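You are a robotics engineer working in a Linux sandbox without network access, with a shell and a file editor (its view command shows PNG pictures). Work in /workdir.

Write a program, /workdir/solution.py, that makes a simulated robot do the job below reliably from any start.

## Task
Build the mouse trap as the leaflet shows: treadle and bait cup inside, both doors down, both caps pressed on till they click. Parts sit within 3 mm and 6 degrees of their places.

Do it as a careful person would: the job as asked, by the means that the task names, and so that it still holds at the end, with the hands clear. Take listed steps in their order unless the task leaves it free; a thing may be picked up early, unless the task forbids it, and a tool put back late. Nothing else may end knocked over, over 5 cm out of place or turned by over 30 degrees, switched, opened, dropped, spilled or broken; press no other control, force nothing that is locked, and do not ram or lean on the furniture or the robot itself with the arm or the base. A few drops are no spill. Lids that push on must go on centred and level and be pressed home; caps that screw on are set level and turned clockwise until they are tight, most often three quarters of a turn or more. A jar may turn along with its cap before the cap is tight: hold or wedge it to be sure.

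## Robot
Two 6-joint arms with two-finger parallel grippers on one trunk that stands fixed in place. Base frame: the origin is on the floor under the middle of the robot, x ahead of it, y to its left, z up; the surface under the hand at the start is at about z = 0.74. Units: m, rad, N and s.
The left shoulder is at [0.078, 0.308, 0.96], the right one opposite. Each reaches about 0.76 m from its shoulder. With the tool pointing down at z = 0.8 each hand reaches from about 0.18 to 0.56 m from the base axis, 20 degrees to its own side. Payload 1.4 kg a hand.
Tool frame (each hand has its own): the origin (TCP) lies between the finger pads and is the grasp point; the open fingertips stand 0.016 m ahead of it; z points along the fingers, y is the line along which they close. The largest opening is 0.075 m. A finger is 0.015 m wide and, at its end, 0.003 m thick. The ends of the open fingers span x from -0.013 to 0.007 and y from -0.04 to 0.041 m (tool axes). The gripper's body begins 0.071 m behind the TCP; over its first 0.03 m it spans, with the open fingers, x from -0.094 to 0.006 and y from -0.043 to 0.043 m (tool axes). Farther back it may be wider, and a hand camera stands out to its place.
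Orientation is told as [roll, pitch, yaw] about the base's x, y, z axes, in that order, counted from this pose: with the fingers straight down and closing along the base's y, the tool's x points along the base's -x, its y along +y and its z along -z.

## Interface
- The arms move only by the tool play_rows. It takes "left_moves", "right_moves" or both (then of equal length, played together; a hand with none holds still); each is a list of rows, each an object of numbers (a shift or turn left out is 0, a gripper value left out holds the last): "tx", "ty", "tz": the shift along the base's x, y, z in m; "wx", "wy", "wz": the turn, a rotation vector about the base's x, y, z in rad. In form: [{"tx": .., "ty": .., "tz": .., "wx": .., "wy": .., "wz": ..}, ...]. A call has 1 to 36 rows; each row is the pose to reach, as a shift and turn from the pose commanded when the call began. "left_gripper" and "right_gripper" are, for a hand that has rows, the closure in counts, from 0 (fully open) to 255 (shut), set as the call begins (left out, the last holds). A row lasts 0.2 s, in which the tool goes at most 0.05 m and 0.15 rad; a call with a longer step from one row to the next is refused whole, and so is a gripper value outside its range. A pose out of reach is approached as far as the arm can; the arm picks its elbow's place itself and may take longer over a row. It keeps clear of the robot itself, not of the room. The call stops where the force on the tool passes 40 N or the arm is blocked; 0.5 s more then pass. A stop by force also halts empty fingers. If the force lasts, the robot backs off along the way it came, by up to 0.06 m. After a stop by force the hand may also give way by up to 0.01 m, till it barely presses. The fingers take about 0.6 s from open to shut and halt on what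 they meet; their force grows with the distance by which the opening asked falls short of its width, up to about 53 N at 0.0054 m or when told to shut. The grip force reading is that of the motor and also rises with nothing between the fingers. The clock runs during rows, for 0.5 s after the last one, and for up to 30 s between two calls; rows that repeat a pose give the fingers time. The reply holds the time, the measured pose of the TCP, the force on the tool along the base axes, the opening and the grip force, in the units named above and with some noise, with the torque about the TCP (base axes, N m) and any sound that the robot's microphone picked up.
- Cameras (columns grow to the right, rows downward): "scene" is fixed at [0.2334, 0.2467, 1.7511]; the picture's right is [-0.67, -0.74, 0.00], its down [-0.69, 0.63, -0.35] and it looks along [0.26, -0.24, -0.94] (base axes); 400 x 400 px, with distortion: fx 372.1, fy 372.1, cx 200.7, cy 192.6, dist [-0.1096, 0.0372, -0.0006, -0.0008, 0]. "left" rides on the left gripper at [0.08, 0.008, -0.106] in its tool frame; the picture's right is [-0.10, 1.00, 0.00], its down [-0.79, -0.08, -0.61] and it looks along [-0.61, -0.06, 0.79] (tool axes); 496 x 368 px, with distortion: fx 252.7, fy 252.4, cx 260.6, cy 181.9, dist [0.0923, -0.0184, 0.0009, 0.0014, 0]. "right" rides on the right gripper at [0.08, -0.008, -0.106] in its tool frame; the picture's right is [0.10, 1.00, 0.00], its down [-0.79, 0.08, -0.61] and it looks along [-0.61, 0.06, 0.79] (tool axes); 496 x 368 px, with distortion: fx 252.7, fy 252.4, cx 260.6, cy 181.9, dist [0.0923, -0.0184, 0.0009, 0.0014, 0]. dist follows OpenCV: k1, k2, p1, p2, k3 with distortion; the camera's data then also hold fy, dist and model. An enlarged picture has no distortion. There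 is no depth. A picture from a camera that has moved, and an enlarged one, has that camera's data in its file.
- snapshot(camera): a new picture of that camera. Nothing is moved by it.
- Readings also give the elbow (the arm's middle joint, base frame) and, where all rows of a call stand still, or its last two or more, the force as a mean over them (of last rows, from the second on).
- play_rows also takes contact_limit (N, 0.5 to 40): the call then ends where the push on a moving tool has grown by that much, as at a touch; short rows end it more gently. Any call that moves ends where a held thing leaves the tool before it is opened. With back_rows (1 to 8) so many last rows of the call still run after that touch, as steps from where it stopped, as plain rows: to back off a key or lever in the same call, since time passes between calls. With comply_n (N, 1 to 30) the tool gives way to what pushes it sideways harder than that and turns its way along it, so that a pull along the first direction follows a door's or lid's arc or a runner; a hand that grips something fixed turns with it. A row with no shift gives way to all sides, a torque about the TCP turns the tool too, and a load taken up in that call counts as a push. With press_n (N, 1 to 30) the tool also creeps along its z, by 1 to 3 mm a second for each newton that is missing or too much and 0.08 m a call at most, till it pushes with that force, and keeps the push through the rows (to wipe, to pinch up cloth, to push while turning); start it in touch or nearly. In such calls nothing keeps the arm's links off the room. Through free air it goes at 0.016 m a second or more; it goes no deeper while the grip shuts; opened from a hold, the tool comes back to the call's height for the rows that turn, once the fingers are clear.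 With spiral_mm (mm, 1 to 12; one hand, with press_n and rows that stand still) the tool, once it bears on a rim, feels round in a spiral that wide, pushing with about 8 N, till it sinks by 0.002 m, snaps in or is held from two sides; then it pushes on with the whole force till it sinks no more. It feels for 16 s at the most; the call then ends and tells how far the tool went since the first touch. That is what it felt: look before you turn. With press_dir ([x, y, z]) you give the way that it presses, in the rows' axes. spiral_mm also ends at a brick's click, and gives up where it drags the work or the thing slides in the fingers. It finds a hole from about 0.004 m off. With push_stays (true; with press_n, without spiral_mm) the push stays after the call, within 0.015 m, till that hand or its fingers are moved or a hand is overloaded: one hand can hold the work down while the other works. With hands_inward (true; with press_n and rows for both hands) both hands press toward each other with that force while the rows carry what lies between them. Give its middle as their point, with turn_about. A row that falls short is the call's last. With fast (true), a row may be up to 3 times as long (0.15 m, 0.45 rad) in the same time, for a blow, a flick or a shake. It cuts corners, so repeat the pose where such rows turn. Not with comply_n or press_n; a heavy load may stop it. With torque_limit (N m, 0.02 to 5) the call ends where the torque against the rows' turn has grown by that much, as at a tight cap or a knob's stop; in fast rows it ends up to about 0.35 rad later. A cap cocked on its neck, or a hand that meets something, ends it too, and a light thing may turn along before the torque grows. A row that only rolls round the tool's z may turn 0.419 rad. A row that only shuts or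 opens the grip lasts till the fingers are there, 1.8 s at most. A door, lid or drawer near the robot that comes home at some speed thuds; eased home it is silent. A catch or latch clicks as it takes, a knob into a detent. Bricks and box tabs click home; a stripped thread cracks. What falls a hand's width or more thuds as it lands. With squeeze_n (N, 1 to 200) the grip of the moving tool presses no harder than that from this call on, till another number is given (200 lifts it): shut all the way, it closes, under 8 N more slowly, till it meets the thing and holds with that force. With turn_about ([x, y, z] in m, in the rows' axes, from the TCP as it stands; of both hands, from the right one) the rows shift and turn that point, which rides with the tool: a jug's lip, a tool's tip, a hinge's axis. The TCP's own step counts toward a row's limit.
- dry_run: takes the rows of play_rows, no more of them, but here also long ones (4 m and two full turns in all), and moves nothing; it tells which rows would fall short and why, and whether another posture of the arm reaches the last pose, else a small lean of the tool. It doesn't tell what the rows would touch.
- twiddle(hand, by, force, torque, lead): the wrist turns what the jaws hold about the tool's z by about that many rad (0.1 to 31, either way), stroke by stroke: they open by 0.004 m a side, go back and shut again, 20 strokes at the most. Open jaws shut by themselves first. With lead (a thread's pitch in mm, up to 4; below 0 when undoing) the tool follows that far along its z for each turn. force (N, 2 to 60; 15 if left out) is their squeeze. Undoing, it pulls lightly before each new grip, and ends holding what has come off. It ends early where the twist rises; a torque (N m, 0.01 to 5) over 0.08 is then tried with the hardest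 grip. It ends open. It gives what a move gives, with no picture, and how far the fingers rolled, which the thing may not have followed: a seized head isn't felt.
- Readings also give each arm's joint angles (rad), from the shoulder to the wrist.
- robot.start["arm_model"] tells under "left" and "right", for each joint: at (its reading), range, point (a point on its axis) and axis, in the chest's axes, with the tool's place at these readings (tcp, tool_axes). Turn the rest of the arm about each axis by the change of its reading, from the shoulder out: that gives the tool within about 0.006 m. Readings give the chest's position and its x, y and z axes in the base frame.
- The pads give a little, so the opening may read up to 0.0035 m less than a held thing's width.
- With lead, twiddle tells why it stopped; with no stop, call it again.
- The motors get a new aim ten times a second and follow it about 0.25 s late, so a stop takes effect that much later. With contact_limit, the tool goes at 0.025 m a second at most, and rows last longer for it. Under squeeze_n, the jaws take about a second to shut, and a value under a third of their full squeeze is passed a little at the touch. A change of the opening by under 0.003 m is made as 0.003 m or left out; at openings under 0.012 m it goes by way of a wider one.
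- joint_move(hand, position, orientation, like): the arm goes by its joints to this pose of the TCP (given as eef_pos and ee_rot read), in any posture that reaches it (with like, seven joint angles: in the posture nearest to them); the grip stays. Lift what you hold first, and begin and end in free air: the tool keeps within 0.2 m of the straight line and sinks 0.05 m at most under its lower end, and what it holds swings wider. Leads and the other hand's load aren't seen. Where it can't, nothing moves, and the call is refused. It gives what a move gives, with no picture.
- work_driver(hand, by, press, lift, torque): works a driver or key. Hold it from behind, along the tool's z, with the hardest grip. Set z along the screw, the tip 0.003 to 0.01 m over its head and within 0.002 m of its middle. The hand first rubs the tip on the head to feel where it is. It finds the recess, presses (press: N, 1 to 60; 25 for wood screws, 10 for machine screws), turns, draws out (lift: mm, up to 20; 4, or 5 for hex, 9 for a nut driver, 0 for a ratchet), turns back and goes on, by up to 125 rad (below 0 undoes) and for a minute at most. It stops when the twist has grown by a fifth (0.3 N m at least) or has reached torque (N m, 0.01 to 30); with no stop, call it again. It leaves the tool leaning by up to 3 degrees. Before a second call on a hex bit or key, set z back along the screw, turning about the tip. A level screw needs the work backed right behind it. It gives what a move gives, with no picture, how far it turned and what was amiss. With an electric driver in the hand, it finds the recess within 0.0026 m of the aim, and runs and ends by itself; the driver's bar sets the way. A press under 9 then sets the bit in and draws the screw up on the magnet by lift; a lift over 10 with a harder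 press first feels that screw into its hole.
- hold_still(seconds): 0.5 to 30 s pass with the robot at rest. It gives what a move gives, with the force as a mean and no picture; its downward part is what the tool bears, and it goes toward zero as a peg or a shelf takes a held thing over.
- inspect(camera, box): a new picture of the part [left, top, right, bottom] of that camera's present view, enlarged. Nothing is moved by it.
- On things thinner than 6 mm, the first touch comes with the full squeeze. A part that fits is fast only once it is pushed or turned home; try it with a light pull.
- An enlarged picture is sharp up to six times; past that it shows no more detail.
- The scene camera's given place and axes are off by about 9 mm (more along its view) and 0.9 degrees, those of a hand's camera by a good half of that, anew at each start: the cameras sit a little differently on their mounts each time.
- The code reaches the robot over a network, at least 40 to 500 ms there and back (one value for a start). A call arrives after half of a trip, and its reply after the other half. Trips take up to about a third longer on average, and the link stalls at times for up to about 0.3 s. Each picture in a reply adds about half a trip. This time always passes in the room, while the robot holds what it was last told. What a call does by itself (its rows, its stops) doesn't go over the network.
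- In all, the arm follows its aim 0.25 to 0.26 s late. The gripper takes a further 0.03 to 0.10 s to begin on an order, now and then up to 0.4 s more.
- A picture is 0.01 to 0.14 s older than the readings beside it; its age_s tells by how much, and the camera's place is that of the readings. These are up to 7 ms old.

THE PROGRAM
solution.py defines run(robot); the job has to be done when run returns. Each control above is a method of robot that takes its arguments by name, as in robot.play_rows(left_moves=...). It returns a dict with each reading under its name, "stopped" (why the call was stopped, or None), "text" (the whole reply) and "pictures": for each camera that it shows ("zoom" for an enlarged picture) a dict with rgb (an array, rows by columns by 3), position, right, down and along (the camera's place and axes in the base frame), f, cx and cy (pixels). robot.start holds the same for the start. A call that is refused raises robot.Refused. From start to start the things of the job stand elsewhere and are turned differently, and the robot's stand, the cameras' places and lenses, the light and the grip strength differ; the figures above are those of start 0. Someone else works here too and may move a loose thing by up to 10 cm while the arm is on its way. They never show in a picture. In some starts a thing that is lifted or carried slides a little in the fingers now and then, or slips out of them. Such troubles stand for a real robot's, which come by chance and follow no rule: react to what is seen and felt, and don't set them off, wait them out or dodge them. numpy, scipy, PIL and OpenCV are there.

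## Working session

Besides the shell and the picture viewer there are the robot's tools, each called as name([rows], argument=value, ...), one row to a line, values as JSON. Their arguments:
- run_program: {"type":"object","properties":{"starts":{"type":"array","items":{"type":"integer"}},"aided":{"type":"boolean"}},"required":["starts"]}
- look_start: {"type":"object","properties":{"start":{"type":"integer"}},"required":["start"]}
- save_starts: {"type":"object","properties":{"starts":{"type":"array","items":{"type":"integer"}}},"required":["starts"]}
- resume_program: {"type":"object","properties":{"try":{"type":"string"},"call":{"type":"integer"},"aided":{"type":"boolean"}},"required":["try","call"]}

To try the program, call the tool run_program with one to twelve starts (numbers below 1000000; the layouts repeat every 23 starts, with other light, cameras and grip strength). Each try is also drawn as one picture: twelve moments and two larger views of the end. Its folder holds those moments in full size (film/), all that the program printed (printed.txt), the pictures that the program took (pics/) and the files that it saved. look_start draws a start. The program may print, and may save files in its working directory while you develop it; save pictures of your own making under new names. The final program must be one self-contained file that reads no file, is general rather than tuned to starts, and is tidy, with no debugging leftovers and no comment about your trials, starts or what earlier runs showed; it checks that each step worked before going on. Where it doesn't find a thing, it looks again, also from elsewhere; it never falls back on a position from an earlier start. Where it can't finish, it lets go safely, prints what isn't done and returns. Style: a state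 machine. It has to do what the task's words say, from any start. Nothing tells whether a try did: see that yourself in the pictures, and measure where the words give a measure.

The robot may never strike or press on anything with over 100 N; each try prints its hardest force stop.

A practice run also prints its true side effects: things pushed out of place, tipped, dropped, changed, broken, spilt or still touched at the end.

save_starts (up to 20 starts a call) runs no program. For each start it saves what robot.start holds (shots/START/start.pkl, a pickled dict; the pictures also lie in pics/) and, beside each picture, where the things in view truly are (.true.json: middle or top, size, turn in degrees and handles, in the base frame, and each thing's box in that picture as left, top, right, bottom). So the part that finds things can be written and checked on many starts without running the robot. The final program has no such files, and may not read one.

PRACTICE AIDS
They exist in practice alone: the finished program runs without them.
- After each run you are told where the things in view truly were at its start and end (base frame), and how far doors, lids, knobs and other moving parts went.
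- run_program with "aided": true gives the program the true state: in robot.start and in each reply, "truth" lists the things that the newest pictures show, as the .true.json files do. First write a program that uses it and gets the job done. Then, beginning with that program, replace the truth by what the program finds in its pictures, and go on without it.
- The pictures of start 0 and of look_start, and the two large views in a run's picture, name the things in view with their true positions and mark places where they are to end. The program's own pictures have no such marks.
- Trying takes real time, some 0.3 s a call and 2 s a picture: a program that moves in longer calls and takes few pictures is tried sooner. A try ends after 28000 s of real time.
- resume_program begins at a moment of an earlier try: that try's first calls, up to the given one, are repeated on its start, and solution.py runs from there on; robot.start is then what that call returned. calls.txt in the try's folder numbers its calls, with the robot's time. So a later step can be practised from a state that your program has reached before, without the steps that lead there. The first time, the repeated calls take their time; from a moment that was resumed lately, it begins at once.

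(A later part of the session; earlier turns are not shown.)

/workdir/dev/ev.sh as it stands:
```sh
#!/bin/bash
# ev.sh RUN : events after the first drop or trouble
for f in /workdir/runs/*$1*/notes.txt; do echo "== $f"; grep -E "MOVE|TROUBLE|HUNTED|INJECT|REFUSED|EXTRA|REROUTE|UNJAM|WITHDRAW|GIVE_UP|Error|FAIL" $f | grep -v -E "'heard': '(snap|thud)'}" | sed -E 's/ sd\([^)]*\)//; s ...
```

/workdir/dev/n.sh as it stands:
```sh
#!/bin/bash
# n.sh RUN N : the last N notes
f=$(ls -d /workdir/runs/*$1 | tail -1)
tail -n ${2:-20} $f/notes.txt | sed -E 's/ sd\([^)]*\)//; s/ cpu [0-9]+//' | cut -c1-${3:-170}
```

```bash
cd /workdir; dev/ev.sh 026_start60 1; dev/ev.sh 026_start61; dev/ev.sh 026_start66; dev/ev.sh 026_start65
```

```text
== /workdir/runs/026_start60/notes.txt
[59] MOVE handle right 12 w13 0.0 0.0 [ 0.4084 -0.1708] -> [ 0.425 -0.35 ]
[93] MOVE cap right 12 w15 0.0 0.0 [ 0.4416 -0.0192] -> [ 0.375 -0.25 ]
[99] loose #23 q0.10 n79 FAIL
[99] WITHDRAW
[100] MOVE cap right 12 w15 0.0 0.0 [ 0.4443 -0.0216] -> [ 0.375 -0.25 ]
[104] MOVE board left 30 w6 0.3 0.4 [0.5461 0.1163] -> [ 0.425 -0.075]
[108] MOVE board left 30 w6 0.3 0.4 [0.5374 0.1254] -> [ 0.425 -0.075]
[142] MOVE treadle right 12 w4 0.3 0.1 [0.3722 0.0874] -> seat
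[147] MOVE treadle left 24 w4 0.2 0.2 [0.3818 0.0867] -> seat
[152] MOVE treadle right 12 w4 0.3 0.1 [0.3734 0.0881] -> seat
[157] MOVE treadle left 24 w4 0.2 0.2 [0.3824 0.0867] -> seat
[162] MOVE treadle right 12 w4 0.3 0.1 [0.3733 0.0887] -> seat
[167] MOVE treadle left 24 w4 0.2 0.2 [0.3823 0.0867] -> seat
[172] MOVE treadle right 12 w4 0.4 0.1 [0.3737 0.089 ] -> seat
[177] MOVE treadle left 24 w4 0.2 0.2 [0.3828 0.0863] -> seat
[182] MOVE treadle right 12 w4 0.3 0.1 [0.373 0.0885] -> seat
[187] MOVE treadle left 24 w4 0.2 0.2 [0.3822 0.0867] -> seat
[192] MOVE treadle right 12 w4 0.3 0.1 [0.3736 0.0887] -> seat
[197] MOVE treadle left 24 w4 0.2 0.2 [0.3816 0.0864] -> seat
[202] MOVE treadle right 12 w4 0.3 0.1 [0.3733 0.0889] -> seat
[207] MOVE treadle left 24 w4 0.2 0.2 [0.3821 0.0876] -> seat
[212] MOVE treadle right 12 w4 0.3 0.1 [0.3728 0.0888] -> seat
[217] MOVE treadle left 24 w4 0.2 0.2 [0.3817 0.0861] -> seat
[222] MOVE treadle right 12 w4 0.3 0.1 [0.3731 0.0887] -> seat
[227] MOVE treadle left 24 w4 0.2 0.2 [0.3825 0.087 ] -> seat
[232] MOVE treadle right 12 w4 0.3 0.1 [0.3729 0.089 ] -> seat
[237] MOVE treadle left 24 w4 0.2 0.2 [0.3824 0.0862] -> seat
[242] MOVE treadle right 12 w4 0.3 0.1 [0.3732 0.0892] -> seat
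[247] MOVE treadle left 24 w4 0.2 0.2 [0.3824 0.0869] -> seat
[252] MOVE treadle right 12 w4 0.3 0.1 [0.3728 0.0885] -> seat
[257] MOVE treadle left 24 w4 0.2 0.2 [0.3813 0.087 ] -> seat
[262] MOVE treadle right 12 w4 0.3 0.1 [0.3727 0.089 ] -> seat
[267] MOVE treadle left 24 w4 0.2 0.2 [0.3822 0.0858] -> seat
[272] MOVE treadle right 12 w4 0.3 0.1 [0.3726 0.0884] -> seat
[277] MOVE treadle left 24 w4 0.2 0.2 [0.3822 0.0867] -> seat
[282] MOVE treadle right 12 w4 0.3 0.1 [0.3717 0.0896] -> seat
[287] MOVE treadle left 24 w4 0.2 0.2 [0.3828 0.086 ] -> seat
[292] MOVE treadle right 12 w4 0.3 0.1 [0.3727 0.0882] -> seat
[297] MOVE treadle left 24 w4 0.2 0.2 [0.3821 0.0868] -> seat
[302] MOVE treadle right 12 w4 0.3 0.1 [0.3731 0.0887] -> seat
[307] MOVE treadle left 24 w4 0.2 0.2 [0.3845 0.0875] -> seat
[312] MOVE treadle right 12 w4 0.3 0.1 [0.3731 0.0887] -> seat
[331] REROUTE
[356] built treadle #82 q0.27 n154 FAIL
[357] TROUBLE the treadle is not seen in its place
[408] HUNTED 1 treadle [(210, 0.65), (207, 0.65)] at [ 0.436 -0.046 0.752] up [-0.08 0.14 0.99] low 8.5 truth[ 6.9 -2.1 -4.3] yaw-0
[408] MOVE treadle left 24 w4 0.2 0.2 [ 0.4357 -0.0456] -> seat
[450] UNJAM
[468] MOVE cup left 24 w24 0.2 0.5 [0.5577 0.322 ] -> seat
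[510] MOVE guide left 12 w16 0.0 0.1 [0.4088 0.4187] -> seat
[533] TROUBLE the guide has slipped out of the fingers
[591] HUNTED 2 guide [(316, 0.77), (316, 0.77)] at [0.421 0.005 0.755] up [-0.01 -0.01 1. ] low 14.3 truth[ 3.9 -7.2 0.8] yaw-1
[591] MOVE guide left 54 w16 1.6 2.5 [0.4473 0.2977] -> seat
[606] TROUBLE the guide has slipped out of the fingers
[632] board #146 q0.00 n0 FAIL
[644] board #147 q0.00 n0 FAIL
[656] board #148 q0.00 n0 FAIL
[666] HUNTED 3 guide [(228, 0.72), (228, 0.72)] at [0.443 0.301 0.741] up [0.01 0.01 1. ] low 0.8 truth[ 6.5 -6.7 1.2] yaw-0
[666] MOVE guide left 54 w16 1.6 2.5 [0.4432 0.3005] -> seat
[720] MOVE tunnel left 36 w56 1.5 0.7 [0.5995 0.4339] -> seat
[740] TROUBLE the tunnel has slipped out of the fingers
[768] board #186 q0.00 n0 FAIL
[780] board #187 q0.00 n0 FAIL
[792] board #188 q0.00 n0 FAIL
[802] HUNTED 4 tunnel [(390, 0.69), (389, 0.68)] at [0.563 0.284 0.738] up [0. 0.01 1. ] low -2.2 truth[ 7.8 -6.5 -1.8] yaw-1
[802] MOVE tunnel left 24 w56 0.5 0.7 [0.5626 0.2838] -> seat
[856] UNJAM
[885] UNJAM
[914] UNJAM
[928] REROUTE
[975] MOVE door right 24 w12 1.4 1.4 [ 0.558 -0.2201] -> seat
[996] REROUTE
[1025] UNJAM
[1049] UNJAM
[1068] UNJAM
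[1073] REROUTE
[1127] HUNTED 5 door [(7, 0.39), (0, 0.0)] NONE
[1164] HUNTED 6 door [(229, 0.77), (229, 0.77)] at [ 0.585 -0.288 0.742] up [ 1. -0.03 0.06] low 0.2 truth[-0.2 -9. 1.5] yaw1
[1164] MOVE door right 24 w12 1.5 1.5 [ 0.5586 -0.1636] -> seat
[1228] MOVE door right 37 w39 0.5 0.5 [ 0.5847 -0.2881] -> [ 0.575 -0.4 ]
[1267] REROUTE
[1287] UNJAM
[1298] UNJAM
[1334] MOVE handle right 12 w13 0.0 0.0 [ 0.4272 -0.3494] -> seat
[1378] MOVE cap right 12 w15 0.0 0.2 [ 0.4433 -0.2621] -> seat
[1402] TROUBLE the cap is not seen in the fingers
[1416] REROUTE
[1423] TROUBLE the cap is not seen in the fingers
[1436] REROUTE
[1443] TROUBLE the cap is not seen in the fingers
[1467] REROUTE
[1485] MOVE cap right 12 w15 0.0 0.2 [ 0.4242 -0.3295] -> seat
[1510] TROUBLE the cap is not seen in the fingers
[1524] REROUTE
[1531] TROUBLE the cap is not seen in the fingers
[1544] REROUTE
[1546] TROUBLE the cap has slipped out of the fingers
[1596] HUNTED 7 cap [(0, 0.18), (0, 0.27)] NONE
[1633] HUNTED 8 cap [(126, 0.88), (126, 0.88)] at [ 0.385 -0.214 0.741] up [-0.01 0.02 1. ] low 0.9 truth[-1.2 -9.6 1.1] yaw0
[1633] MOVE cap right 0 w15 0.1 0.1 [ 0.3847 -0.2138] -> seat
[1658] TROUBLE the cap is not seen in the fingers
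[1672] REROUTE
[1679] TROUBLE the cap is not seen in the fingers
[1703] REROUTE
[1710] TROUBLE the cap is not seen in the fingers
[1724] REROUTE
[1730] TROUBLE the cap has slipped out of the fingers
[1748] board #405 q0.00 n0 FAIL
[1782] HUNTED 9 cap [(0, 0.0), (0, 0.0)] NONE
[1819] HUNTED 10 cap [(112, 0.9), (110, 0.91)] at [ 0.428 -0.324 0.755] up [ 0.02 0. -1. ] low -1.4 truth[-3.5 -8.4 -1.3] yaw-7
[1819] MOVE cap right 24 w15 0.2 0.5 [0.4271 0.074 ] -> seat
[1844] TROUBLE the cap is not seen in the fingers
[1844] GIVE_UP
== /workdir/runs/026_start61/notes.txt
[323] TROUBLE the fingers do not hold the tunnel as they should
[368] MOVE tunnel left 0 w56 1.2 1.5 [0.381 0.5497] -> seat
[427] MOVE door right 12 w39 0.3 0.1 [ 0.4606 -0.1448] -> seat
[458] REROUTE
[477] REROUTE
[496] REROUTE
[501] REROUTE
[550] HUNTED 1 door [(294, 0.81), (294, 0.81)] at [ 0.478 -0.022 0.738] up [1. 0.01 0.06] low -3.6 truth[-1.9 7.9 -2.8] yaw0
[550] MOVE door right 12 w39 0.1 0.1 [ 0.46 -0.2007] -> seat
[612] MOVE door left 37 w39 0.7 0.5 [ 0.4782 -0.0223] -> [0.4 0.225]
[652] REROUTE
[694] MOVE handle right 12 w13 0.2 0.0 [ 0.3273 -0.2354] -> seat
[739] MOVE cap left 12 w15 0.0 0.0 [0.2244 0.1636] -> seat
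[846] built cap #245 q0.00 n0 FAIL
== /workdir/runs/026_start66/notes.txt
[289] TROUBLE the fingers do not hold the tunnel as they should
[314] MOVE tunnel left 29 w56 2.2 1.5 [0.5856 0.3341] -> seat
[337] REROUTE
[371] UNJAM
[403] UNJAM
[440] built tunnel #138 q0.54 n194 FAIL
[441] TROUBLE the tunnel is not seen in its place
[521] HUNTED 1 tunnel [(309, 0.84), (309, 0.84)] at [ 0.435 -0.078 0.76 ] up [-0.01 0.03 1. ] low 19.0 truth[ 3. -5.2 -2.5] yaw-0
[521] MOVE tunnel right 12 w56 1.1 0.4 [ 0.4349 -0.078 ] -> seat
[594] MOVE door right 24 w12 1.1 1.1 [ 0.5603 -0.2101] -> seat
== /workdir/runs/026_start65/notes.txt
[325] REROUTE
[343] MOVE tunnel left 24 w56 0.3 0.3 [0.575 0.4505] -> [0.45 0.15]
[381] MOVE tunnel right 36 w56 0.7 0.7 [0.4516 0.1497] -> seat
```

```bash
cd /workdir; grep -n "" runs/026_start60/notes.txt | sed -E 's/ sd\([^)]*\)//; s/ cpu [0-9]+//' | awk -F'[][ ]' '$2>=1378 && $2<=1425' | cut -c1-170; cat dev/ov.py
```

```text
948:[1378 2622s] PLAN
949:[1378 2622s] MOVE cap right lean 12 w15 cost 0.0 0.2 [ 0.4433 -0.2621] -> seat
950:[1378 2622s] APPROACH
951:[1379 2643s]  grip 34.0 -> 34.4
952:[1382 2645s]  loose #342 q0.85 n80 d(-0.00 0.04 -0.74 | 0.02 -0.03 0.01)  truth[-0.9 -9.2 -0.7] yaw-7
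953:[1382 2645s] GRASP
954:[1383 2649s]  settle (-0.51 -1.40 0.42 | -0.19 0.19 0.01) looks 0
955:[1384 2649s]  loose #343 q0.77 n79 d(-2.19 -1.89 -1.24 | -0.01 0.09 0.01)  truth[ -3.1 -11.1  -1.2] yaw-7
956:[1385 2651s]  settle (0.52 1.32 0.20 | 0.24 0.06 -0.15) looks 1
957:[1386 2651s]  loose #344 q0.75 n79 d(0.91 0.75 -1.03 | -0.08 0.03 0.00)  truth[ -2.2 -10.3  -1. ] yaw-7
958:[1393 2659s]  descend -1.0 (-1.06 -0.06 -1.00 | -0.11 0.23 0.09) lags [0.2, -0.7, 0.1, 0.9, 0.3, -0.0, -1.0, -1.0] F [-0.2, 0.6, 0.5]
959:[1394 2662s]  grip 0.0 -> 13.3
960:[1394 2662s] LIFT
961:[1396 2664s]  held #345 q0.27 n44 d(1.16 -0.14 -7.22 | -0.23 -1.66 -0.01) w13.3  truth[-0.1 -7.3  0.2] yaw-6
962:[1396 2664s] CARRY
963:[1398 2671s]  board #346 q0.68 n630 d(2.90 1.15 -1.12 | -0.07 -0.01 -0.07)  truth[  4.5 -10.9  -1.1] yaw-1
964:[1399 2671s]  held #347 q0.34 n44 d(-11.51 -0.28 -1.02 | -0.18 11.67 -0.04) w13.3  truth[ 3.6 -7.7 -0.9] yaw-7
965:[1400 2676s]  settle (-0.67 0.24 -0.13 | 0.11 -0.17 0.04) looks 0
966:[1402 2676s]  held #348 q0.33 n43 d(-14.26 -0.26 2.73 | -0.24 31.68 -0.02) w13.3  truth[ 3.4 -7.8 -1.2] yaw-7
967:[1402 2676s]  board #349 q0.65 n793 d(2.67 0.28 -1.08 | -0.15 0.02 0.05)  truth[  3.9 -11.4  -1.1] yaw-1
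968:[1402 2676s] TROUBLE the cap is not seen in the fingers
969:[1402 2676s] RECOVER
970:[1404 2682s] FIND_BOARD
971:[1416 2688s]  scene board  truth[ 3.5 -9.3 -0.1] yaw-1
972:[1416 2688s] REROUTE
973:[1417 2688s]  held #350 q0.32 n48 d(8.69 -0.22 -4.76 | -0.10 0.24 -0.03) w13.3  truth[ 3.7 -5.8  6.3] yaw-7
974:[1417 2688s] CARRY
975:[1419 2703s]  board #351 q0.64 n533 d(-0.48 -0.39 -0.74 | -0.12 -0.05 0.13)  truth[ 3.1 -8.8 -0.8] yaw-1
976:[1420 2703s]  held #352 q0.36 n49 d(7.05 -0.52 -4.22 | 0.06 1.42 -0.07) w13.3  truth[ 2.8 -5.9 -0.1] yaw-6
977:[1421 2707s]  settle (0.06 -0.23 -0.94 | -0.02 0.01 0.19) looks 0
978:[1423 2707s]  held #353 q0.33 n45 d(11.75 -0.11 -5.99 | -0.16 -1.63 -0.00) w13.3  truth[ 2.4 -6.  -0. ] yaw-7
979:[1423 2707s]  board #354 q0.62 n633 d(0.74 -1.23 -0.49 | -0.21 0.01 0.07)  truth[ 2.6 -9.5 -0.6] yaw-0
980:[1423 2707s] TROUBLE the cap is not seen in the fingers
981:[1423 2707s] RECOVER
982:[1425 2713s] FIND_BOARD
import sys,cv2,glob,numpy as np
run=glob.glob('/workdir/runs/*'+sys.argv[1])[-1] if not sys.argv[1][0]=='/' else sys.argv[1]
run=sorted(glob.glob('/workdir/runs/*'+sys.argv[1]))[-1] if not sys.argv[1][0]=='/' else sys.argv[1]
ks=[]
for a in sys.argv[2:]:
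    ks+=list(range(int(a.split('-')[0]),int(a.split('-')[-1])+1))
ims=[cv2.imread(f'{run}/ov/{k:03d}.jpg') for k in ks];ims=[cv2.resize(i,(496,369)) for i in ims if i is not None]
n=3 if len(ims)>4 else 2
if len(ims)<=2: ims=[cv2.resize(i,None,fx=1.5,fy=1.5,interpolation=cv2.INTER_CUBIC) for i in ims];n=len(ims)
while len(ims)%n: ims.append(ims[0]*0)
cv2.imwrite('/workdir/dev/o.png',np.vstack([np.hstack(ims[k:k+n]) for k in range(0,len(ims),n)]))
```

```bash
cd /workdir; python dev/ov.py 026_start60 343-348
```

```text
(no output)
```

View /workdir/dev/o.png

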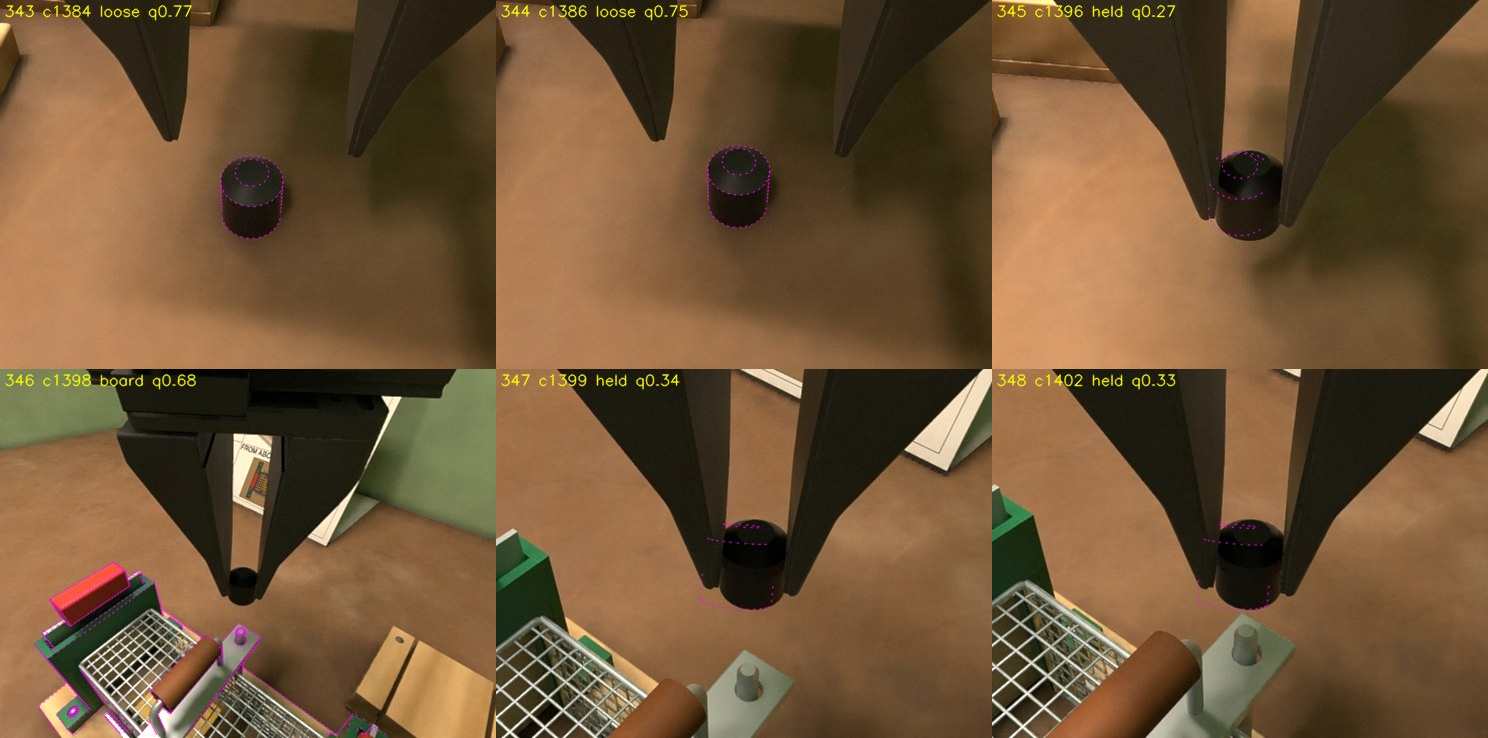

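```bash
cd /workdir; dev/n.sh 026_start60 100000 | head -36; python dev/ov.py 026_start60 1-3 9-11
```

```text
[0 0s] LOCATE
[0 0s]  forget board
[12 4s]  scene board  truth[ 1.8  8.1 -0.1] yaw1
[12 4s] CALIBRATE
[13 11s]  grip 75.0 -> 75.1
[14 11s]  fingers #1 q0.92 n120 d(2.35 0.31 -6.84 | 0.25 0.02 -0.18)
[15 14s]  grip 50.0 -> 50.0
[16 14s]  fingers #2 q0.96 n120 d(0.10 -0.12 -0.15 | -0.06 -0.05 -0.12)
[17 17s]  grip 25.0 -> 25.2
[18 17s]  fingers #3 q0.93 n120 d(-0.11 -0.07 0.13 | -0.02 0.01 -0.08)
[20 21s]  board #4 q0.77 n718 d(-5.55 -11.30 -14.56 | -1.69 3.41 0.11)  truth[4.8 2.2 0.1] yaw1
[22 27s]  board #5 q0.76 n717 d(0.47 2.02 2.49 | 0.52 0.50 -0.14)  truth[6.  0.3 0.4] yaw1
[24 31s]  board #6 q0.74 n808 d(-0.31 1.02 0.95 | 0.44 -0.25 -0.01)  truth[8.5 0.6 0.2] yaw1
[26 35s]  board #7 q0.73 n830 d(-2.25 0.04 -1.66 | 0.02 0.36 -0.06)  truth[ 7.3  1.1 -0.2] yaw1
[28 38s]  board #8 q0.79 n669 d(0.21 -0.49 -0.84 | -0.13 0.03 0.06)  truth[ 7.1  0.6 -0.5] yaw1
[31 44s]  grip 75.0 -> 75.1
[32 44s]  fingers #9 q0.48 n120 d(8.23 1.31 0.23 | -0.36 0.94 0.17)
[33 47s]  grip 50.0 -> 50.0
[34 47s]  fingers #10 q0.46 n120 d(-0.15 -1.38 0.22 | -0.35 0.29 -0.63)
[35 50s]  grip 25.0 -> 25.2
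[36 50s]  fingers #11 q0.27 n120 d(-0.54 -1.16 -0.30 | -0.44 -0.02 -0.92)
[38 55s]  board #12 q0.75 n712 d(5.73 -21.31 -2.32 | -2.08 1.61 -0.77)  truth[ 5.2 -5.3 -0.7] yaw-0
[40 62s]  board #13 q0.73 n801 d(11.48 -2.26 -10.28 | -0.23 -1.36 -0.95)  truth[  0.6 -14.2  -4.2] yaw-1
[42 64s]  board #14 q0.72 n811 d(-0.57 -5.31 -1.58 | -0.05 0.30 0.03)  truth[ -0.1 -10.2  -2.3] yaw-1
[44 68s]  board #15 q0.75 n803 d(-5.60 -2.51 -0.26 | 0.29 -0.08 0.22)  truth[ 0.2 -7.3 -0.5] yaw-1
[46 74s]  board #16 q0.70 n857 d(6.62 6.11 1.39 | -0.47 0.31 0.38)  truth[ 11.8 -18.4   0.5] yaw-0
[59 83s]  stock ['door truth[ -2.  -13.1   0. ] yaw-0', 'door truth[ -1.4 -12.6   0. ] yaw-1', 'guide truth[ 8.8 -8.3  0. ] yaw-1', 'guide truth[ 6.3 -9.3  0. ] yaw-1', '
[59 83s] SURVEY
[59 83s] PLAN
[59 83s] MOVE handle right lean 12 w13 cost 0.0 0.0 [ 0.4084 -0.1708] -> [ 0.425 -0.35 ]
[59 83s] APPROACH
[61 99s]  grip 31.9 -> 31.8
[64 102s]  loose #17 q0.85 n187 d(0.03 0.01 0.29 | 0.37 -0.25 -0.00)  truth[ 0.5 -4.5  0.5] yaw-1
[64 102s] GRASP
[65 106s]  settle (0.24 -0.21 1.24 | 0.70 -0.40 0.37) looks 0
[66 106s]  loose #18 q0.82 n158 d(1.09 -1.05 1.15 | 0.23 -0.39 -0.04)  truth[-0.9 -4.6  1.3] yaw-1
```

View /workdir/dev/o.png

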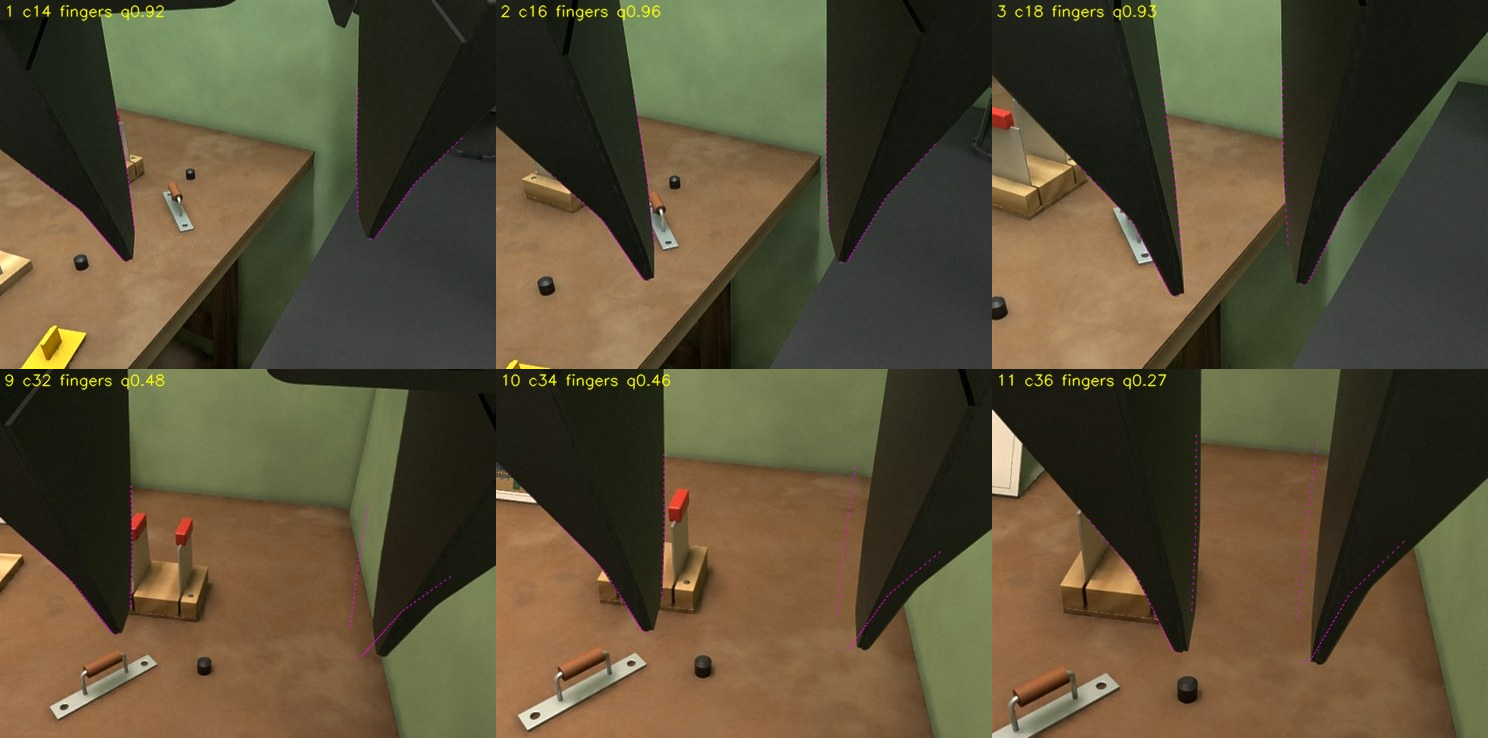

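```bash
cd /workdir; cat src/c_vis.py; grep -h "fingers #" runs/*/notes.txt | awk '{print $5}' | sort | uniq -c | tr '\n' ' '; grep  "fingers #" runs/*/notes.txt | awk '{q=substr($5,2)+0; if (q<0.8) print}' | cut -c1-120
```

```text
# ---------------------------------------------------------------- measuring in pictures

def sample(image, uv):
    return cv2.remap(image, uv[..., 0].astype(np.float32), uv[..., 1].astype(np.float32), cv2.INTER_LINEAR,
                     borderMode=cv2.BORDER_REPLICATE)


class View:
    """A picture without distortion.

    T is the camera's pose as the robot reports it. Poses are told in the camera's frame till the view is placed.
    """

    def __init__(self, picture):
        self.rgb, self.f = picture["rgb"], picture["f"]
        self.centre = np.array([picture["cx"], picture["cy"]]) - 0.5
        self.size = np.array(self.rgb.shape[1::-1])
        if "dist" in picture:
            K = np.array([[self.f, 0, self.centre[0]], [0, self.f, self.centre[1]], [0, 0, 1]])
            lens = K.copy()
            lens[1, 1] = picture["fy"]
            self.rgb = cv2.undistort(self.rgb, lens, np.array(picture["dist"], float), None, K)
        u, _, vt = np.linalg.svd(np.array([picture["right"], picture["down"], picture["along"]]).T)
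        self.T = pose(u @ vt, picture["position"])
        self.tone = np.sqrt(self.rgb.astype(np.float32) + 6)
        self.blind = np.zeros(self.rgb.shape[:2], np.uint8)
        self.cache, self.at = {}, np.eye(4)

    def placed(self, camera):
        """The same view for poses that are told in the world's frame."""
        view = copy(self)
        view.at = inv(camera)
        return view

    def pixels(self, points):
        return self.centre + self.f * points[..., :2] / np.maximum(points[..., 2:], 1e-3)

    def rays(self, uv):
        uv = np.asarray(uv, float)
        return np.concatenate([(uv - self.centre) / self.f, np.ones(uv.shape[:-1] + (1,))], -1)

    def shows(self, uv, margin=0):
        return (uv >= margin).all(-1) & (uv <= self.size - 1 - margin).all(-1)

    def tints(self, blur):
        """Redness, blueness and lightness of each pixel."""
        if ("tints", blur) not in self.cache:
            light = np.log(cv2.GaussianBlur(self.rgb.astype(np.float32), (0, 0), blur) + 8)
            self.cache["tints", blur] = cv2.transform(light, np.array([[3, -3, 0], [0, -3, 3], [1, 1, 1]]) / 3)
        return self.cache["tints", blur]

    def smooth(self, blur):
        if blur not in self.cache:
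            self.cache[blur] = cv2.GaussianBlur(self.tone, (0, 0), blur)
        return self.cache[blur]

    def field(self, blur):
        """Edge direction, as a doubled angle, times a strength that saturates."""
        if ("field", blur) not in self.cache:
            gx, gy = (cv2.Sobel(self.smooth(1.0), -1, 1 - k, k) / 8 for k in (0, 1))
            xx, yy, xy = (gx * gx).sum(2), (gy * gy).sum(2), (gx * gy).sum(2)
            F = np.dstack([xx - yy, 2 * xy]) / (xx + yy + 0.03)[..., None]
            self.cache["field", blur] = cv2.GaussianBlur(F, (0, 0), blur) * max(1.0, blur / 1.5)
        return self.cache["field", blur]


def outline(view, shape, T, screens=()):
    """The visible edge points of a shape at pose T.

    screens lists (shape, pose, grow) of what may hide it. Returns each point's index, place in the shape,
    pixel, normal in the picture and the colour cue that holds across it.
    """
    T, screens = view.at @ T, [(other, view.at @ at, grow) for other, at, grow in screens]
    eye = inv(T)[:3, 3]
    P, facing, rim, side = shape.contour(eye)
    C = apply(T, P)
    uv = view.pixels(C)
    i = np.flatnonzero(facing & (C[:, 2] > 0.02) & view.shows(uv, 3))
    i = i[view.blind[uv[i, 1].astype(int), uv[i, 0].astype(int)] == 0]
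    sharp = P + shape.radius * (shape.n1 + shape.n2)
    if shape.solids:
        i = i[~shape.hides(eye, sharp[i] + 0.5 * MM * unit(eye - sharp[i]), -shape.depth) | (shape.limb[i] == WIRE)]
    for other, at, grow in screens:
        back, rays = inv(at), unit(C[i])
        near = np.linalg.norm(np.cross(rays, apply(at, other.middle)), axis=1) < other.size / 2 + grow
        near[near] = other.hides(back[:3, 3], apply(back, C[i[near]] - (0.5 * MM + 2 * grow) * rays[near]), grow)
        i = i[~near]
    along = view.pixels(C[i] + 1e-4 * shape.tangent[i] @ T[:3, :3].T) - uv[i]
    long = np.linalg.norm(along, axis=1) > 0.25e-4 * view.f / C[i, 2]
    i, along = i[long], unit(along[long])
    normal = np.c_[along[:, 1], -along[:, 0]]
    outward = view.pixels(C[i] + 1e-4 * side[i] @ T[:3, :3].T) - uv[i]
    normal *= np.where((outward * normal).sum(1) < 0, -1, 1)[:, None]
    cue = shape.cues[i] * rim[i, None]
    if shape.one_colour and shape.solids:
        beside = sharp[i] + 0.7 * MM * side[i]
        cue[shape.hides(eye, beside + 0.3 * unit(beside - eye), 0.1 * MM - shape.depth)] = 0
    return i, P[i], uv[i], normal, cue


def crossings(view, uv, normal, cue, width, wire):
    """The four strongest edges or wires that cross each normal near its point: offsets in pixels and strengths."""
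    blur = 0.7 if width < 2 else 1.2 if width < 5 else 2.0
    step = max(0.5, blur / 2)
    count = int((2.5 * width + 1) / step) + 2
    s = step * np.arange(-count, count + 1)
    line, along = uv[:, None] + s[:, None] * normal[:, None], np.c_[-normal[:, 1], normal[:, 0]][:, None]
    a, b, c = (sample(view.smooth(blur), line + k * 1.5 * blur * along) for k in (-1, 0, 1))
    profile = (a + b + c) / 3
    slope = np.linalg.norm(profile[:, 2:] - profile[:, :-2], axis=2) / (2 * step)
    if wire.any():
        k = np.arange(1, 2 * count)
        left, right = (profile[wire][:, k] - profile[wire][:, np.clip(k + d, 0, 2 * count)] for d in (-4, 4))
        slope[wire] = np.sqrt(np.maximum((left * right).sum(2), 0)) / (4 * step)
    before, mid, after = slope[:, :-2], slope[:, 1:-1], slope[:, 2:]
    askew = np.linalg.norm(c - a, axis=2)[:, 2:-2] / (3 * blur)
    level = mid * max(blur, 1.0)
    power = level ** 2 / (level ** 2 + 0.15 ** 2) * (1 + 0.1 * np.minimum(level, 2)) / 1.2
    power *= (mid > before) & (mid >= after) & (askew < 0.6 * mid)
    change = np.log(profile[:, :-4] / profile[:, 4:])
    power *= np.clip(1 + 6 * (change * cue[:, None]).sum(2) / (np.linalg.norm(change, axis=2) + 0.01), 0.2, 1)
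    offset = s[2:-2] + step * np.clip(0.5 * (before - after) / np.minimum(before - 2 * mid + after, -1e-6), -0.5, 0.5)
    best = np.argsort(-power, axis=1)[:, :4]
    return np.take_along_axis(offset, best, 1), np.take_along_axis(power, best, 1)


def slopes(view, T, P, normal):
    """How each point moves along its normal with a small motion of the shape in its own frame."""
    C = apply(T, P)
    g = np.c_[normal, -(normal * C[:, :2]).sum(1) / C[:, 2]] * (view.f / C[:, 2:]) @ T[:3, :3]
    return np.c_[g, np.cross(P, g)]


class Match:
    """A fitted pose, its information matrix, the share of edge points that agree, and their number."""

    def __init__(self, T, information, quality, count):
        self.T, self.information, self.quality, self.count = T, information, quality, count


def fit(views, shape, T, prior, screens=(), widths=(4, 2.5, 1.5, 1), mean=None):
    """Moves pose T till the shape's edges lie on those of the pictures, held to mean by the prior."""
    mean = T if mean is None else mean
    for width in widths:
        found = []
        for view in views:
            i, P, uv, normal, cue = outline(view, shape, T, screens)
            if len(i):
                offset, power = crossings(view, uv, normal, cue, width, shape.limb[i] == WIRE)
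                found.append((view, P, normal, (uv * normal).sum(1)[:, None] + offset, power, shape.weight[i]))
        if not found:
            return Match(T, prior, 0.0, 0)
        for _ in range(5):
            H, b, agree, count = prior.copy(), -prior @ log6(inv(mean) @ T), 0.0, 0.0
            for view, P, normal, goal, power, weight in found:
                error = goal - (view.pixels(apply(view.at @ T, P)) * normal).sum(1)[:, None]
                like = power * np.exp(-0.5 * (error / width) ** 2)
                share = like / (like.sum(1, keepdims=True) + 0.15) * weight.clip(0)[:, None] / (2 * width ** 2)
                J = slopes(view, view.at @ T, P, normal)
                H += J.T @ (J * share.sum(1)[:, None])
                b += J.T @ (share * error).sum(1)
                agree += weight @ (power * np.exp(-0.5 * (error / 1.2) ** 2)).max(1)
                count += weight.clip(1e-6).sum()
            T = T @ exp6(np.linalg.solve(H, b))
    return Match(T, H, agree / count, count)


def window(image, low, high):
    """The part of an image between two pixels, black beyond its border."""
    M = np.array([[1, 0, -low[0]], [0, 1, -low[1]]], float)
    return cv2.warpAffine(image, M, (int(high[0] - low[0]), int(high[1] - low[1])), flags=cv2.INTER_NEAREST)


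def slide(view, shape, T, reach, screens=(), blur=2.0):
    """The best shift of a shape in the picture within reach pixels, and how well the edges agree there."""
    i, _, uv, n, _ = outline(view, shape, T, screens)
    if len(i) < 8:
        return np.zeros(2), 0.0
    reach, p = int(reach), np.rint(uv).astype(int)
    low, high, weight = p.min(0), p.max(0) + 1, shape.weight[i] / np.abs(shape.weight[i]).sum()
    kernel = np.zeros((high[1] - low[1], high[0] - low[0], 2), np.float32)
    np.add.at(kernel, (p[:, 1] - low[1], p[:, 0] - low[0]),
              np.c_[n[:, 0] ** 2 - n[:, 1] ** 2, 2 * n[:, 0] * n[:, 1]] * weight[:, None])
    score = cv2.matchTemplate(window(view.field(blur), low - reach, high + reach), kernel, cv2.TM_CCORR)
    _, best, _, at = cv2.minMaxLoc(score)
    return np.array(at, float) - reach, best


def swung(view, shape, T, offset):
    """Pose T swung about the camera so that the shape moves by offset in the picture."""
    uv = np.clip(view.pixels(apply(T, shape.points.mean(0))), 0, view.size)
    return exp6(np.r_[0, 0, 0, np.cross(unit(view.rays(uv)), unit(view.rays(uv + offset)))]) @ T


def glided(view, shape, T, offset, normal):
    """Pose T moved in the plane with that normal so that the shape moves by offset in the picture."""
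    middle = apply(T, shape.points.mean(0))
    ray = view.rays(view.pixels(middle) + offset)
    return shift(*(ray * (normal @ middle) / (normal @ ray) - middle)) @ T


def stitched(whole, tiles, scale=2.4):
    """One sharp view made of enlarged tiles, each brought to the exposure of the whole picture."""
    coarse = View(whole)
    big = dict(tiles[0], f=scale * coarse.f, cx=scale * whole["cx"] + 50, cy=scale * whole["cy"] + 50)
    size = tuple(int(scale * n) + 100 for n in coarse.size)

    def spread(rgb, f, cx, cy):
        k = big["f"] / f
        M = np.array([[k, 0, big["cx"] - 0.5 - k * (cx - 0.5)], [0, k, big["cy"] - 0.5 - k * (cy - 0.5)]])
        return cv2.warpAffine(rgb.astype(np.float32), M, size)

    ground = spread(coarse.rgb, coarse.f, whole["cx"], whole["cy"])
    total, weight = 1e-3 * ground, np.full(ground.shape[:2], 1e-3, np.float32)
    for tile in tiles:
        lens = tile["f"], tile["cx"], tile["cy"]
        fade = np.outer(*(np.minimum(np.arange(n), np.arange(n)[::-1]) for n in tile["rgb"].shape[:2]))
        rgb, fade = spread(tile["rgb"], *lens), spread(fade, *lens)
        a, b = (image[::4, ::4][fade[::4, ::4] > 0] for image in (ground, rgb))
        both = (np.minimum(a, b).min(1) > 20) & (np.maximum(a, b).max(1) < 240)
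        if both.any():
            total += fade[..., None] * cv2.transform(rgb, np.diag(np.median(a[both] / b[both], axis=0)))
            weight += fade
    view = View(dict(big, rgb=np.clip(total / weight[..., None], 0, 255).astype(np.uint8)))
    view.blind[weight < 1] = 1
    return view


def silhouette(view, solids, T, low=(0, 0), size=None):
    """Mask of solids, given by their corners, at pose T in the camera's frame, in a window that begins at low."""
    mask = np.zeros((view.size if size is None else size)[::-1], np.uint8)
    for corners in solids:
        C = apply(T, corners)
        if C[:, 2].max() > 0.01:
            uv = np.clip(view.pixels(C) - low, -2e4, 2e4)
            cv2.fillConvexPoly(mask, cv2.convexHull(np.rint(8 * uv).astype(np.int32)), 1, 8, 3)
    return mask


class Weave:
    """Where a picture shows wire mesh. Its edges fit in many places, a cell apart, but its outline in only one."""

    def __init__(self, view, shape, T, screens):
        depth = max(np.percentile(apply(T, shape.hull)[:, 2], 15), 0.08)
        self.view, self.shape, self.cell = view, shape, MESH * MM * view.f / depth
        slope = np.sqrt(sum((cv2.Sobel(view.smooth(0.8), -1, 1 - k, k) / 8) ** 2 for k in (0, 1)).sum(2))
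        grain, disc = np.percentile(slope, 25), cv2.getStructuringElement(cv2.MORPH_ELLIPSE, [int(1.1 * self.cell) | 1] * 2)
        edges = np.clip((slope - 4 * grain) / (0.1 + grain), 0, 1)
        self.odds = 3 * cv2.morphologyEx(edges, cv2.MORPH_CLOSE, disc) - 2
        self.odds[cv2.dilate(sum(silhouette(view, other.corners, at) for other, at, _ in screens), disc) > 0] = 0

    def score(self, T):
        return self.odds[silhouette(self.view, self.shape.corners, T) > 0].sum() / self.cell ** 2

    def cover(self, T, prior):
        """Pose T moved, as the prior allows, till the shape covers the mesh."""
        spread, u = np.linalg.cholesky(np.linalg.inv(prior)), np.zeros(6)
        for step in (1, 1, 1, 1, 0.5, 0.5, 0.25):
            for axis in step * np.eye(6):
                u = max((u, u - axis, u + axis), key=lambda u: self.score(T @ exp6(spread @ u)) - 0.1 * u @ u)
        return T @ exp6(spread @ u)

    def fit(self, T, prior, screens):
        T = self.cover(T, prior)
        return max((fit([self.view], self.shape, T @ shift(cells * MESH * MM), prior, screens, (3.5, 2.5, 1.5, 1), T)
                    for cells in (0, -0.5, 0.5, -1, 1)), key=lambda match: match.quality + 0.02 * self.score(match.T))
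      1 q0.27       1 q0.46       1 q0.48       1 q0.83       1 q0.85       2 q0.86       2 q0.87       3 q0.88       6 q0.89       4 q0.90       8 q0.91      12 q0.92      13 q0.93      17 q0.94      27 q0.95      33 q0.96      26 q0.97      29 q0.98      17 q0.99 runs/026_start60/notes.txt:[32 44s]  fingers #9 q0.48 n120 d(8.23 1.31 0.23 | -0.36 0.94 0.17) sd(0.2 0.2 0.4|0.3 0.3 0.
runs/026_start60/notes.txt:[34 47s]  fingers #10 q0.46 n120 d(-0.15 -1.38 0.22 | -0.35 0.29 -0.63) sd(0.2 0.1 0.4|0.2 0.
runs/026_start60/notes.txt:[36 50s]  fingers #11 q0.27 n120 d(-0.54 -1.16 -0.30 | -0.44 -0.02 -0.92) sd(0.2 0.1 0.3|0.2 
```

```bash
cd /workdir; cat dev/lib.py dev/rp.py dev/ed.py; grep -n "def finger_outline" -A28 src/b_shape.py; grep -n "def gripper_shape" -B2 -A28 src/b_shape.py
```

```text
import os
os.environ["OMP_NUM_THREADS"]=os.environ["OPENBLAS_NUM_THREADS"]="1"
import glob
for _f in sorted(glob.glob('/workdir/src/*.py'))+['/workdir/dev/dbg.py']: exec(compile(open(_f).read(),_f,'exec'))
"""replay: python dev/rp.py RUN  -> RUN/fits.pkl with the inputs of every traced fit"""
import os,sys,pickle,glob
os.environ["OMP_NUM_THREADS"]=os.environ["OPENBLAS_NUM_THREADS"]="1"
_run_dir=sorted(glob.glob('/workdir/runs/*'+sys.argv[1]))[-1]
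os.makedirs('/tmp/rp',exist_ok=True);os.chdir('/tmp/rp')
exec(compile(open(_run_dir+'/solution.py').read(),_run_dir+'/solution.py','exec'))
def _records():
    f=open(_run_dir+'/log.pks','rb')
    while True:
        try: name,k,r=pickle.load(f)
        except Exception: return
        if isinstance(r,dict):
            for p in r.get('pictures',{}).values(): p['rgb']=cv2.imdecode(np.frombuffer(p['rgb'],np.uint8),1)
        yield name,k,r
class _End(BaseException): pass
class Replay:
    class Refused(Exception): pass
    def __init__(s): s.it=_records();s.start=next(s.it)[2];s.truth=s.start.get('truth')
    def __getattr__(s,name):
        def call(**k):
            rec=next(s.it,None)
            if rec is None or rec[0]!=name or _G['n']>=_last: raise _End
            _G['n']+=1;r=rec[2]
            if isinstance(r,str): raise s.Refused(r)
            if r.get('truth'): s.truth=r['truth']
            if 'time' in r: _G['t']=r['time']
            return r
        return call
_last=int(sys.argv[2]) if len(sys.argv)>2 else 1e9
_out=[];_shot0=_shot;_job=[]
_init=Job.__init__
def _i(s,r): _job.append(s);_init(s,r)
Job.__init__=_i
def _shot(tag):
    r=_shot0(tag);m=_G.get('last');j=_job[0]
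    if m is not None and tag in('held','loose','built'):
        views,shape,screens,mean=m.dbg;h=j.pick.hand
        kind=[k.name for k in PARTS if k.shape is shape]
        def ref(s):
            for k in PARTS+(BOARD,RACK,LEAFLET):
                if k.shape is s: return k.name
            return ('built',[(seat.kind.name,T) for seat,T in j.world.built.items()]) if hasattr(s,'points') else ('gripper',h.width)
        v=views[0]
        _out.append(dict(k=_G['k'],n=_G['n'],tag=tag,kind=kind[0] if kind else '',png=cv2.imencode('.png',v.rgb)[1].tobytes(),f=v.f,centre=v.centre,T=m.T,mean=mean,camera=h.camera(),mount=h.mount(),screens=[(ref(s),T,g) for s,T,g in screens],q=m.quality,run=_run_dir))
    return r
try: run(Replay())
except _End: print('ended at',_G['n'])
pickle.dump(_out,open(_run_dir+'/fits.pkl','wb'));print(len(_out))
def sub(f,a,b,n=1):
    f=f if '/' in f else [x for x in __import__('glob').glob('/workdir/src/*.py') if x.split('/')[-1].startswith(f)][0]
    s=open(f).read()
    assert s.count(a)>=1,(f,a)
    assert n==0 or s.count(a)==1,('many',f,a)
    open(f,'w').write(s.replace(a,b))
def between(f,a,b,new):
    f=f if '/' in f else [x for x in __import__('glob').glob('/workdir/src/*.py') if x.split('/')[-1].startswith(f)][0]
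    s=open(f).read();i=s.index(a);j=s.index(b,i) if b else len(s)
    open(f,'w').write(s[:i]+new+s[j:])
294:def finger_outline(width):
295-    """The edges of both fingers that the hand's own camera sees, in the tool frame."""
296-    s = Shape(1.5, BLACK)
297-    w = width / MM / 2
298-    for b in (-1, 1):
299-        near = [(6.13, b * (w + 2.82), 15.7), (6.35, b * (w + 7.53), -11.1), (6.68, b * (w + 14.29), -28)]
300-        far = [(-4.68, b * w, 16.1), (-17.2, b * w, 2), (-32.63, b * (w + 1.05), -15)]
301-        for k in range(2):
302-            s.edge(near[k], near[k + 1], X, (-0.6, 0.8 * b, 0))
303-            s.edge(far[k], far[k + 1], -b * Y, unit(Z - X))
304-        s.edge((6, b * (w + 0.3), 16.41), (6, b * (w + 2.52), 16.41), X, Z, weight=3)
305-    return s.done()
306-
307-
308-@lru_cache(maxsize=None)
309-def gripper_of(opening, whole):
310-    s, w = Shape(), opening / 2
311-    levels = [(16.4, -4.7, 2.9), (-11, -29, 7.6), (-30, -50, 15.5), (-47, -86, 29), (-63, -90, 29)]
312-    for b in (-1, 1):
313-        for pair in zip(levels, levels[1:]):
314-            s.solid([(x, b * y, z) for z, far, thick in pair for x in (far, 6.5) for y in (w, w + thick)])
315-    s.box((-94, 7), (-50, 50), (-90, -56), weight=0)
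316-    if whole:
317-        s.lathe((-44, 0, -195), Z, [(32, 0), (32, 105)], seen=False)
318-        s.box((-20, 80), (-14, 14), (-123, -110), weight=0)
319-        s.solid([(88 + x, y, -117 + z) for y in (-21, 21) for x, z in [(17, 0), (-17, 0), (0, 17), (0, -17)]])
320-    return s.done()
321-
322-
321-
322-
323:def gripper_shape(width, whole=True):
324-    """Fingers and body in the tool frame; the whole of it also has the wrist and the camera."""
325-    return gripper_of(2 * round(width / MM / 2), whole)
```

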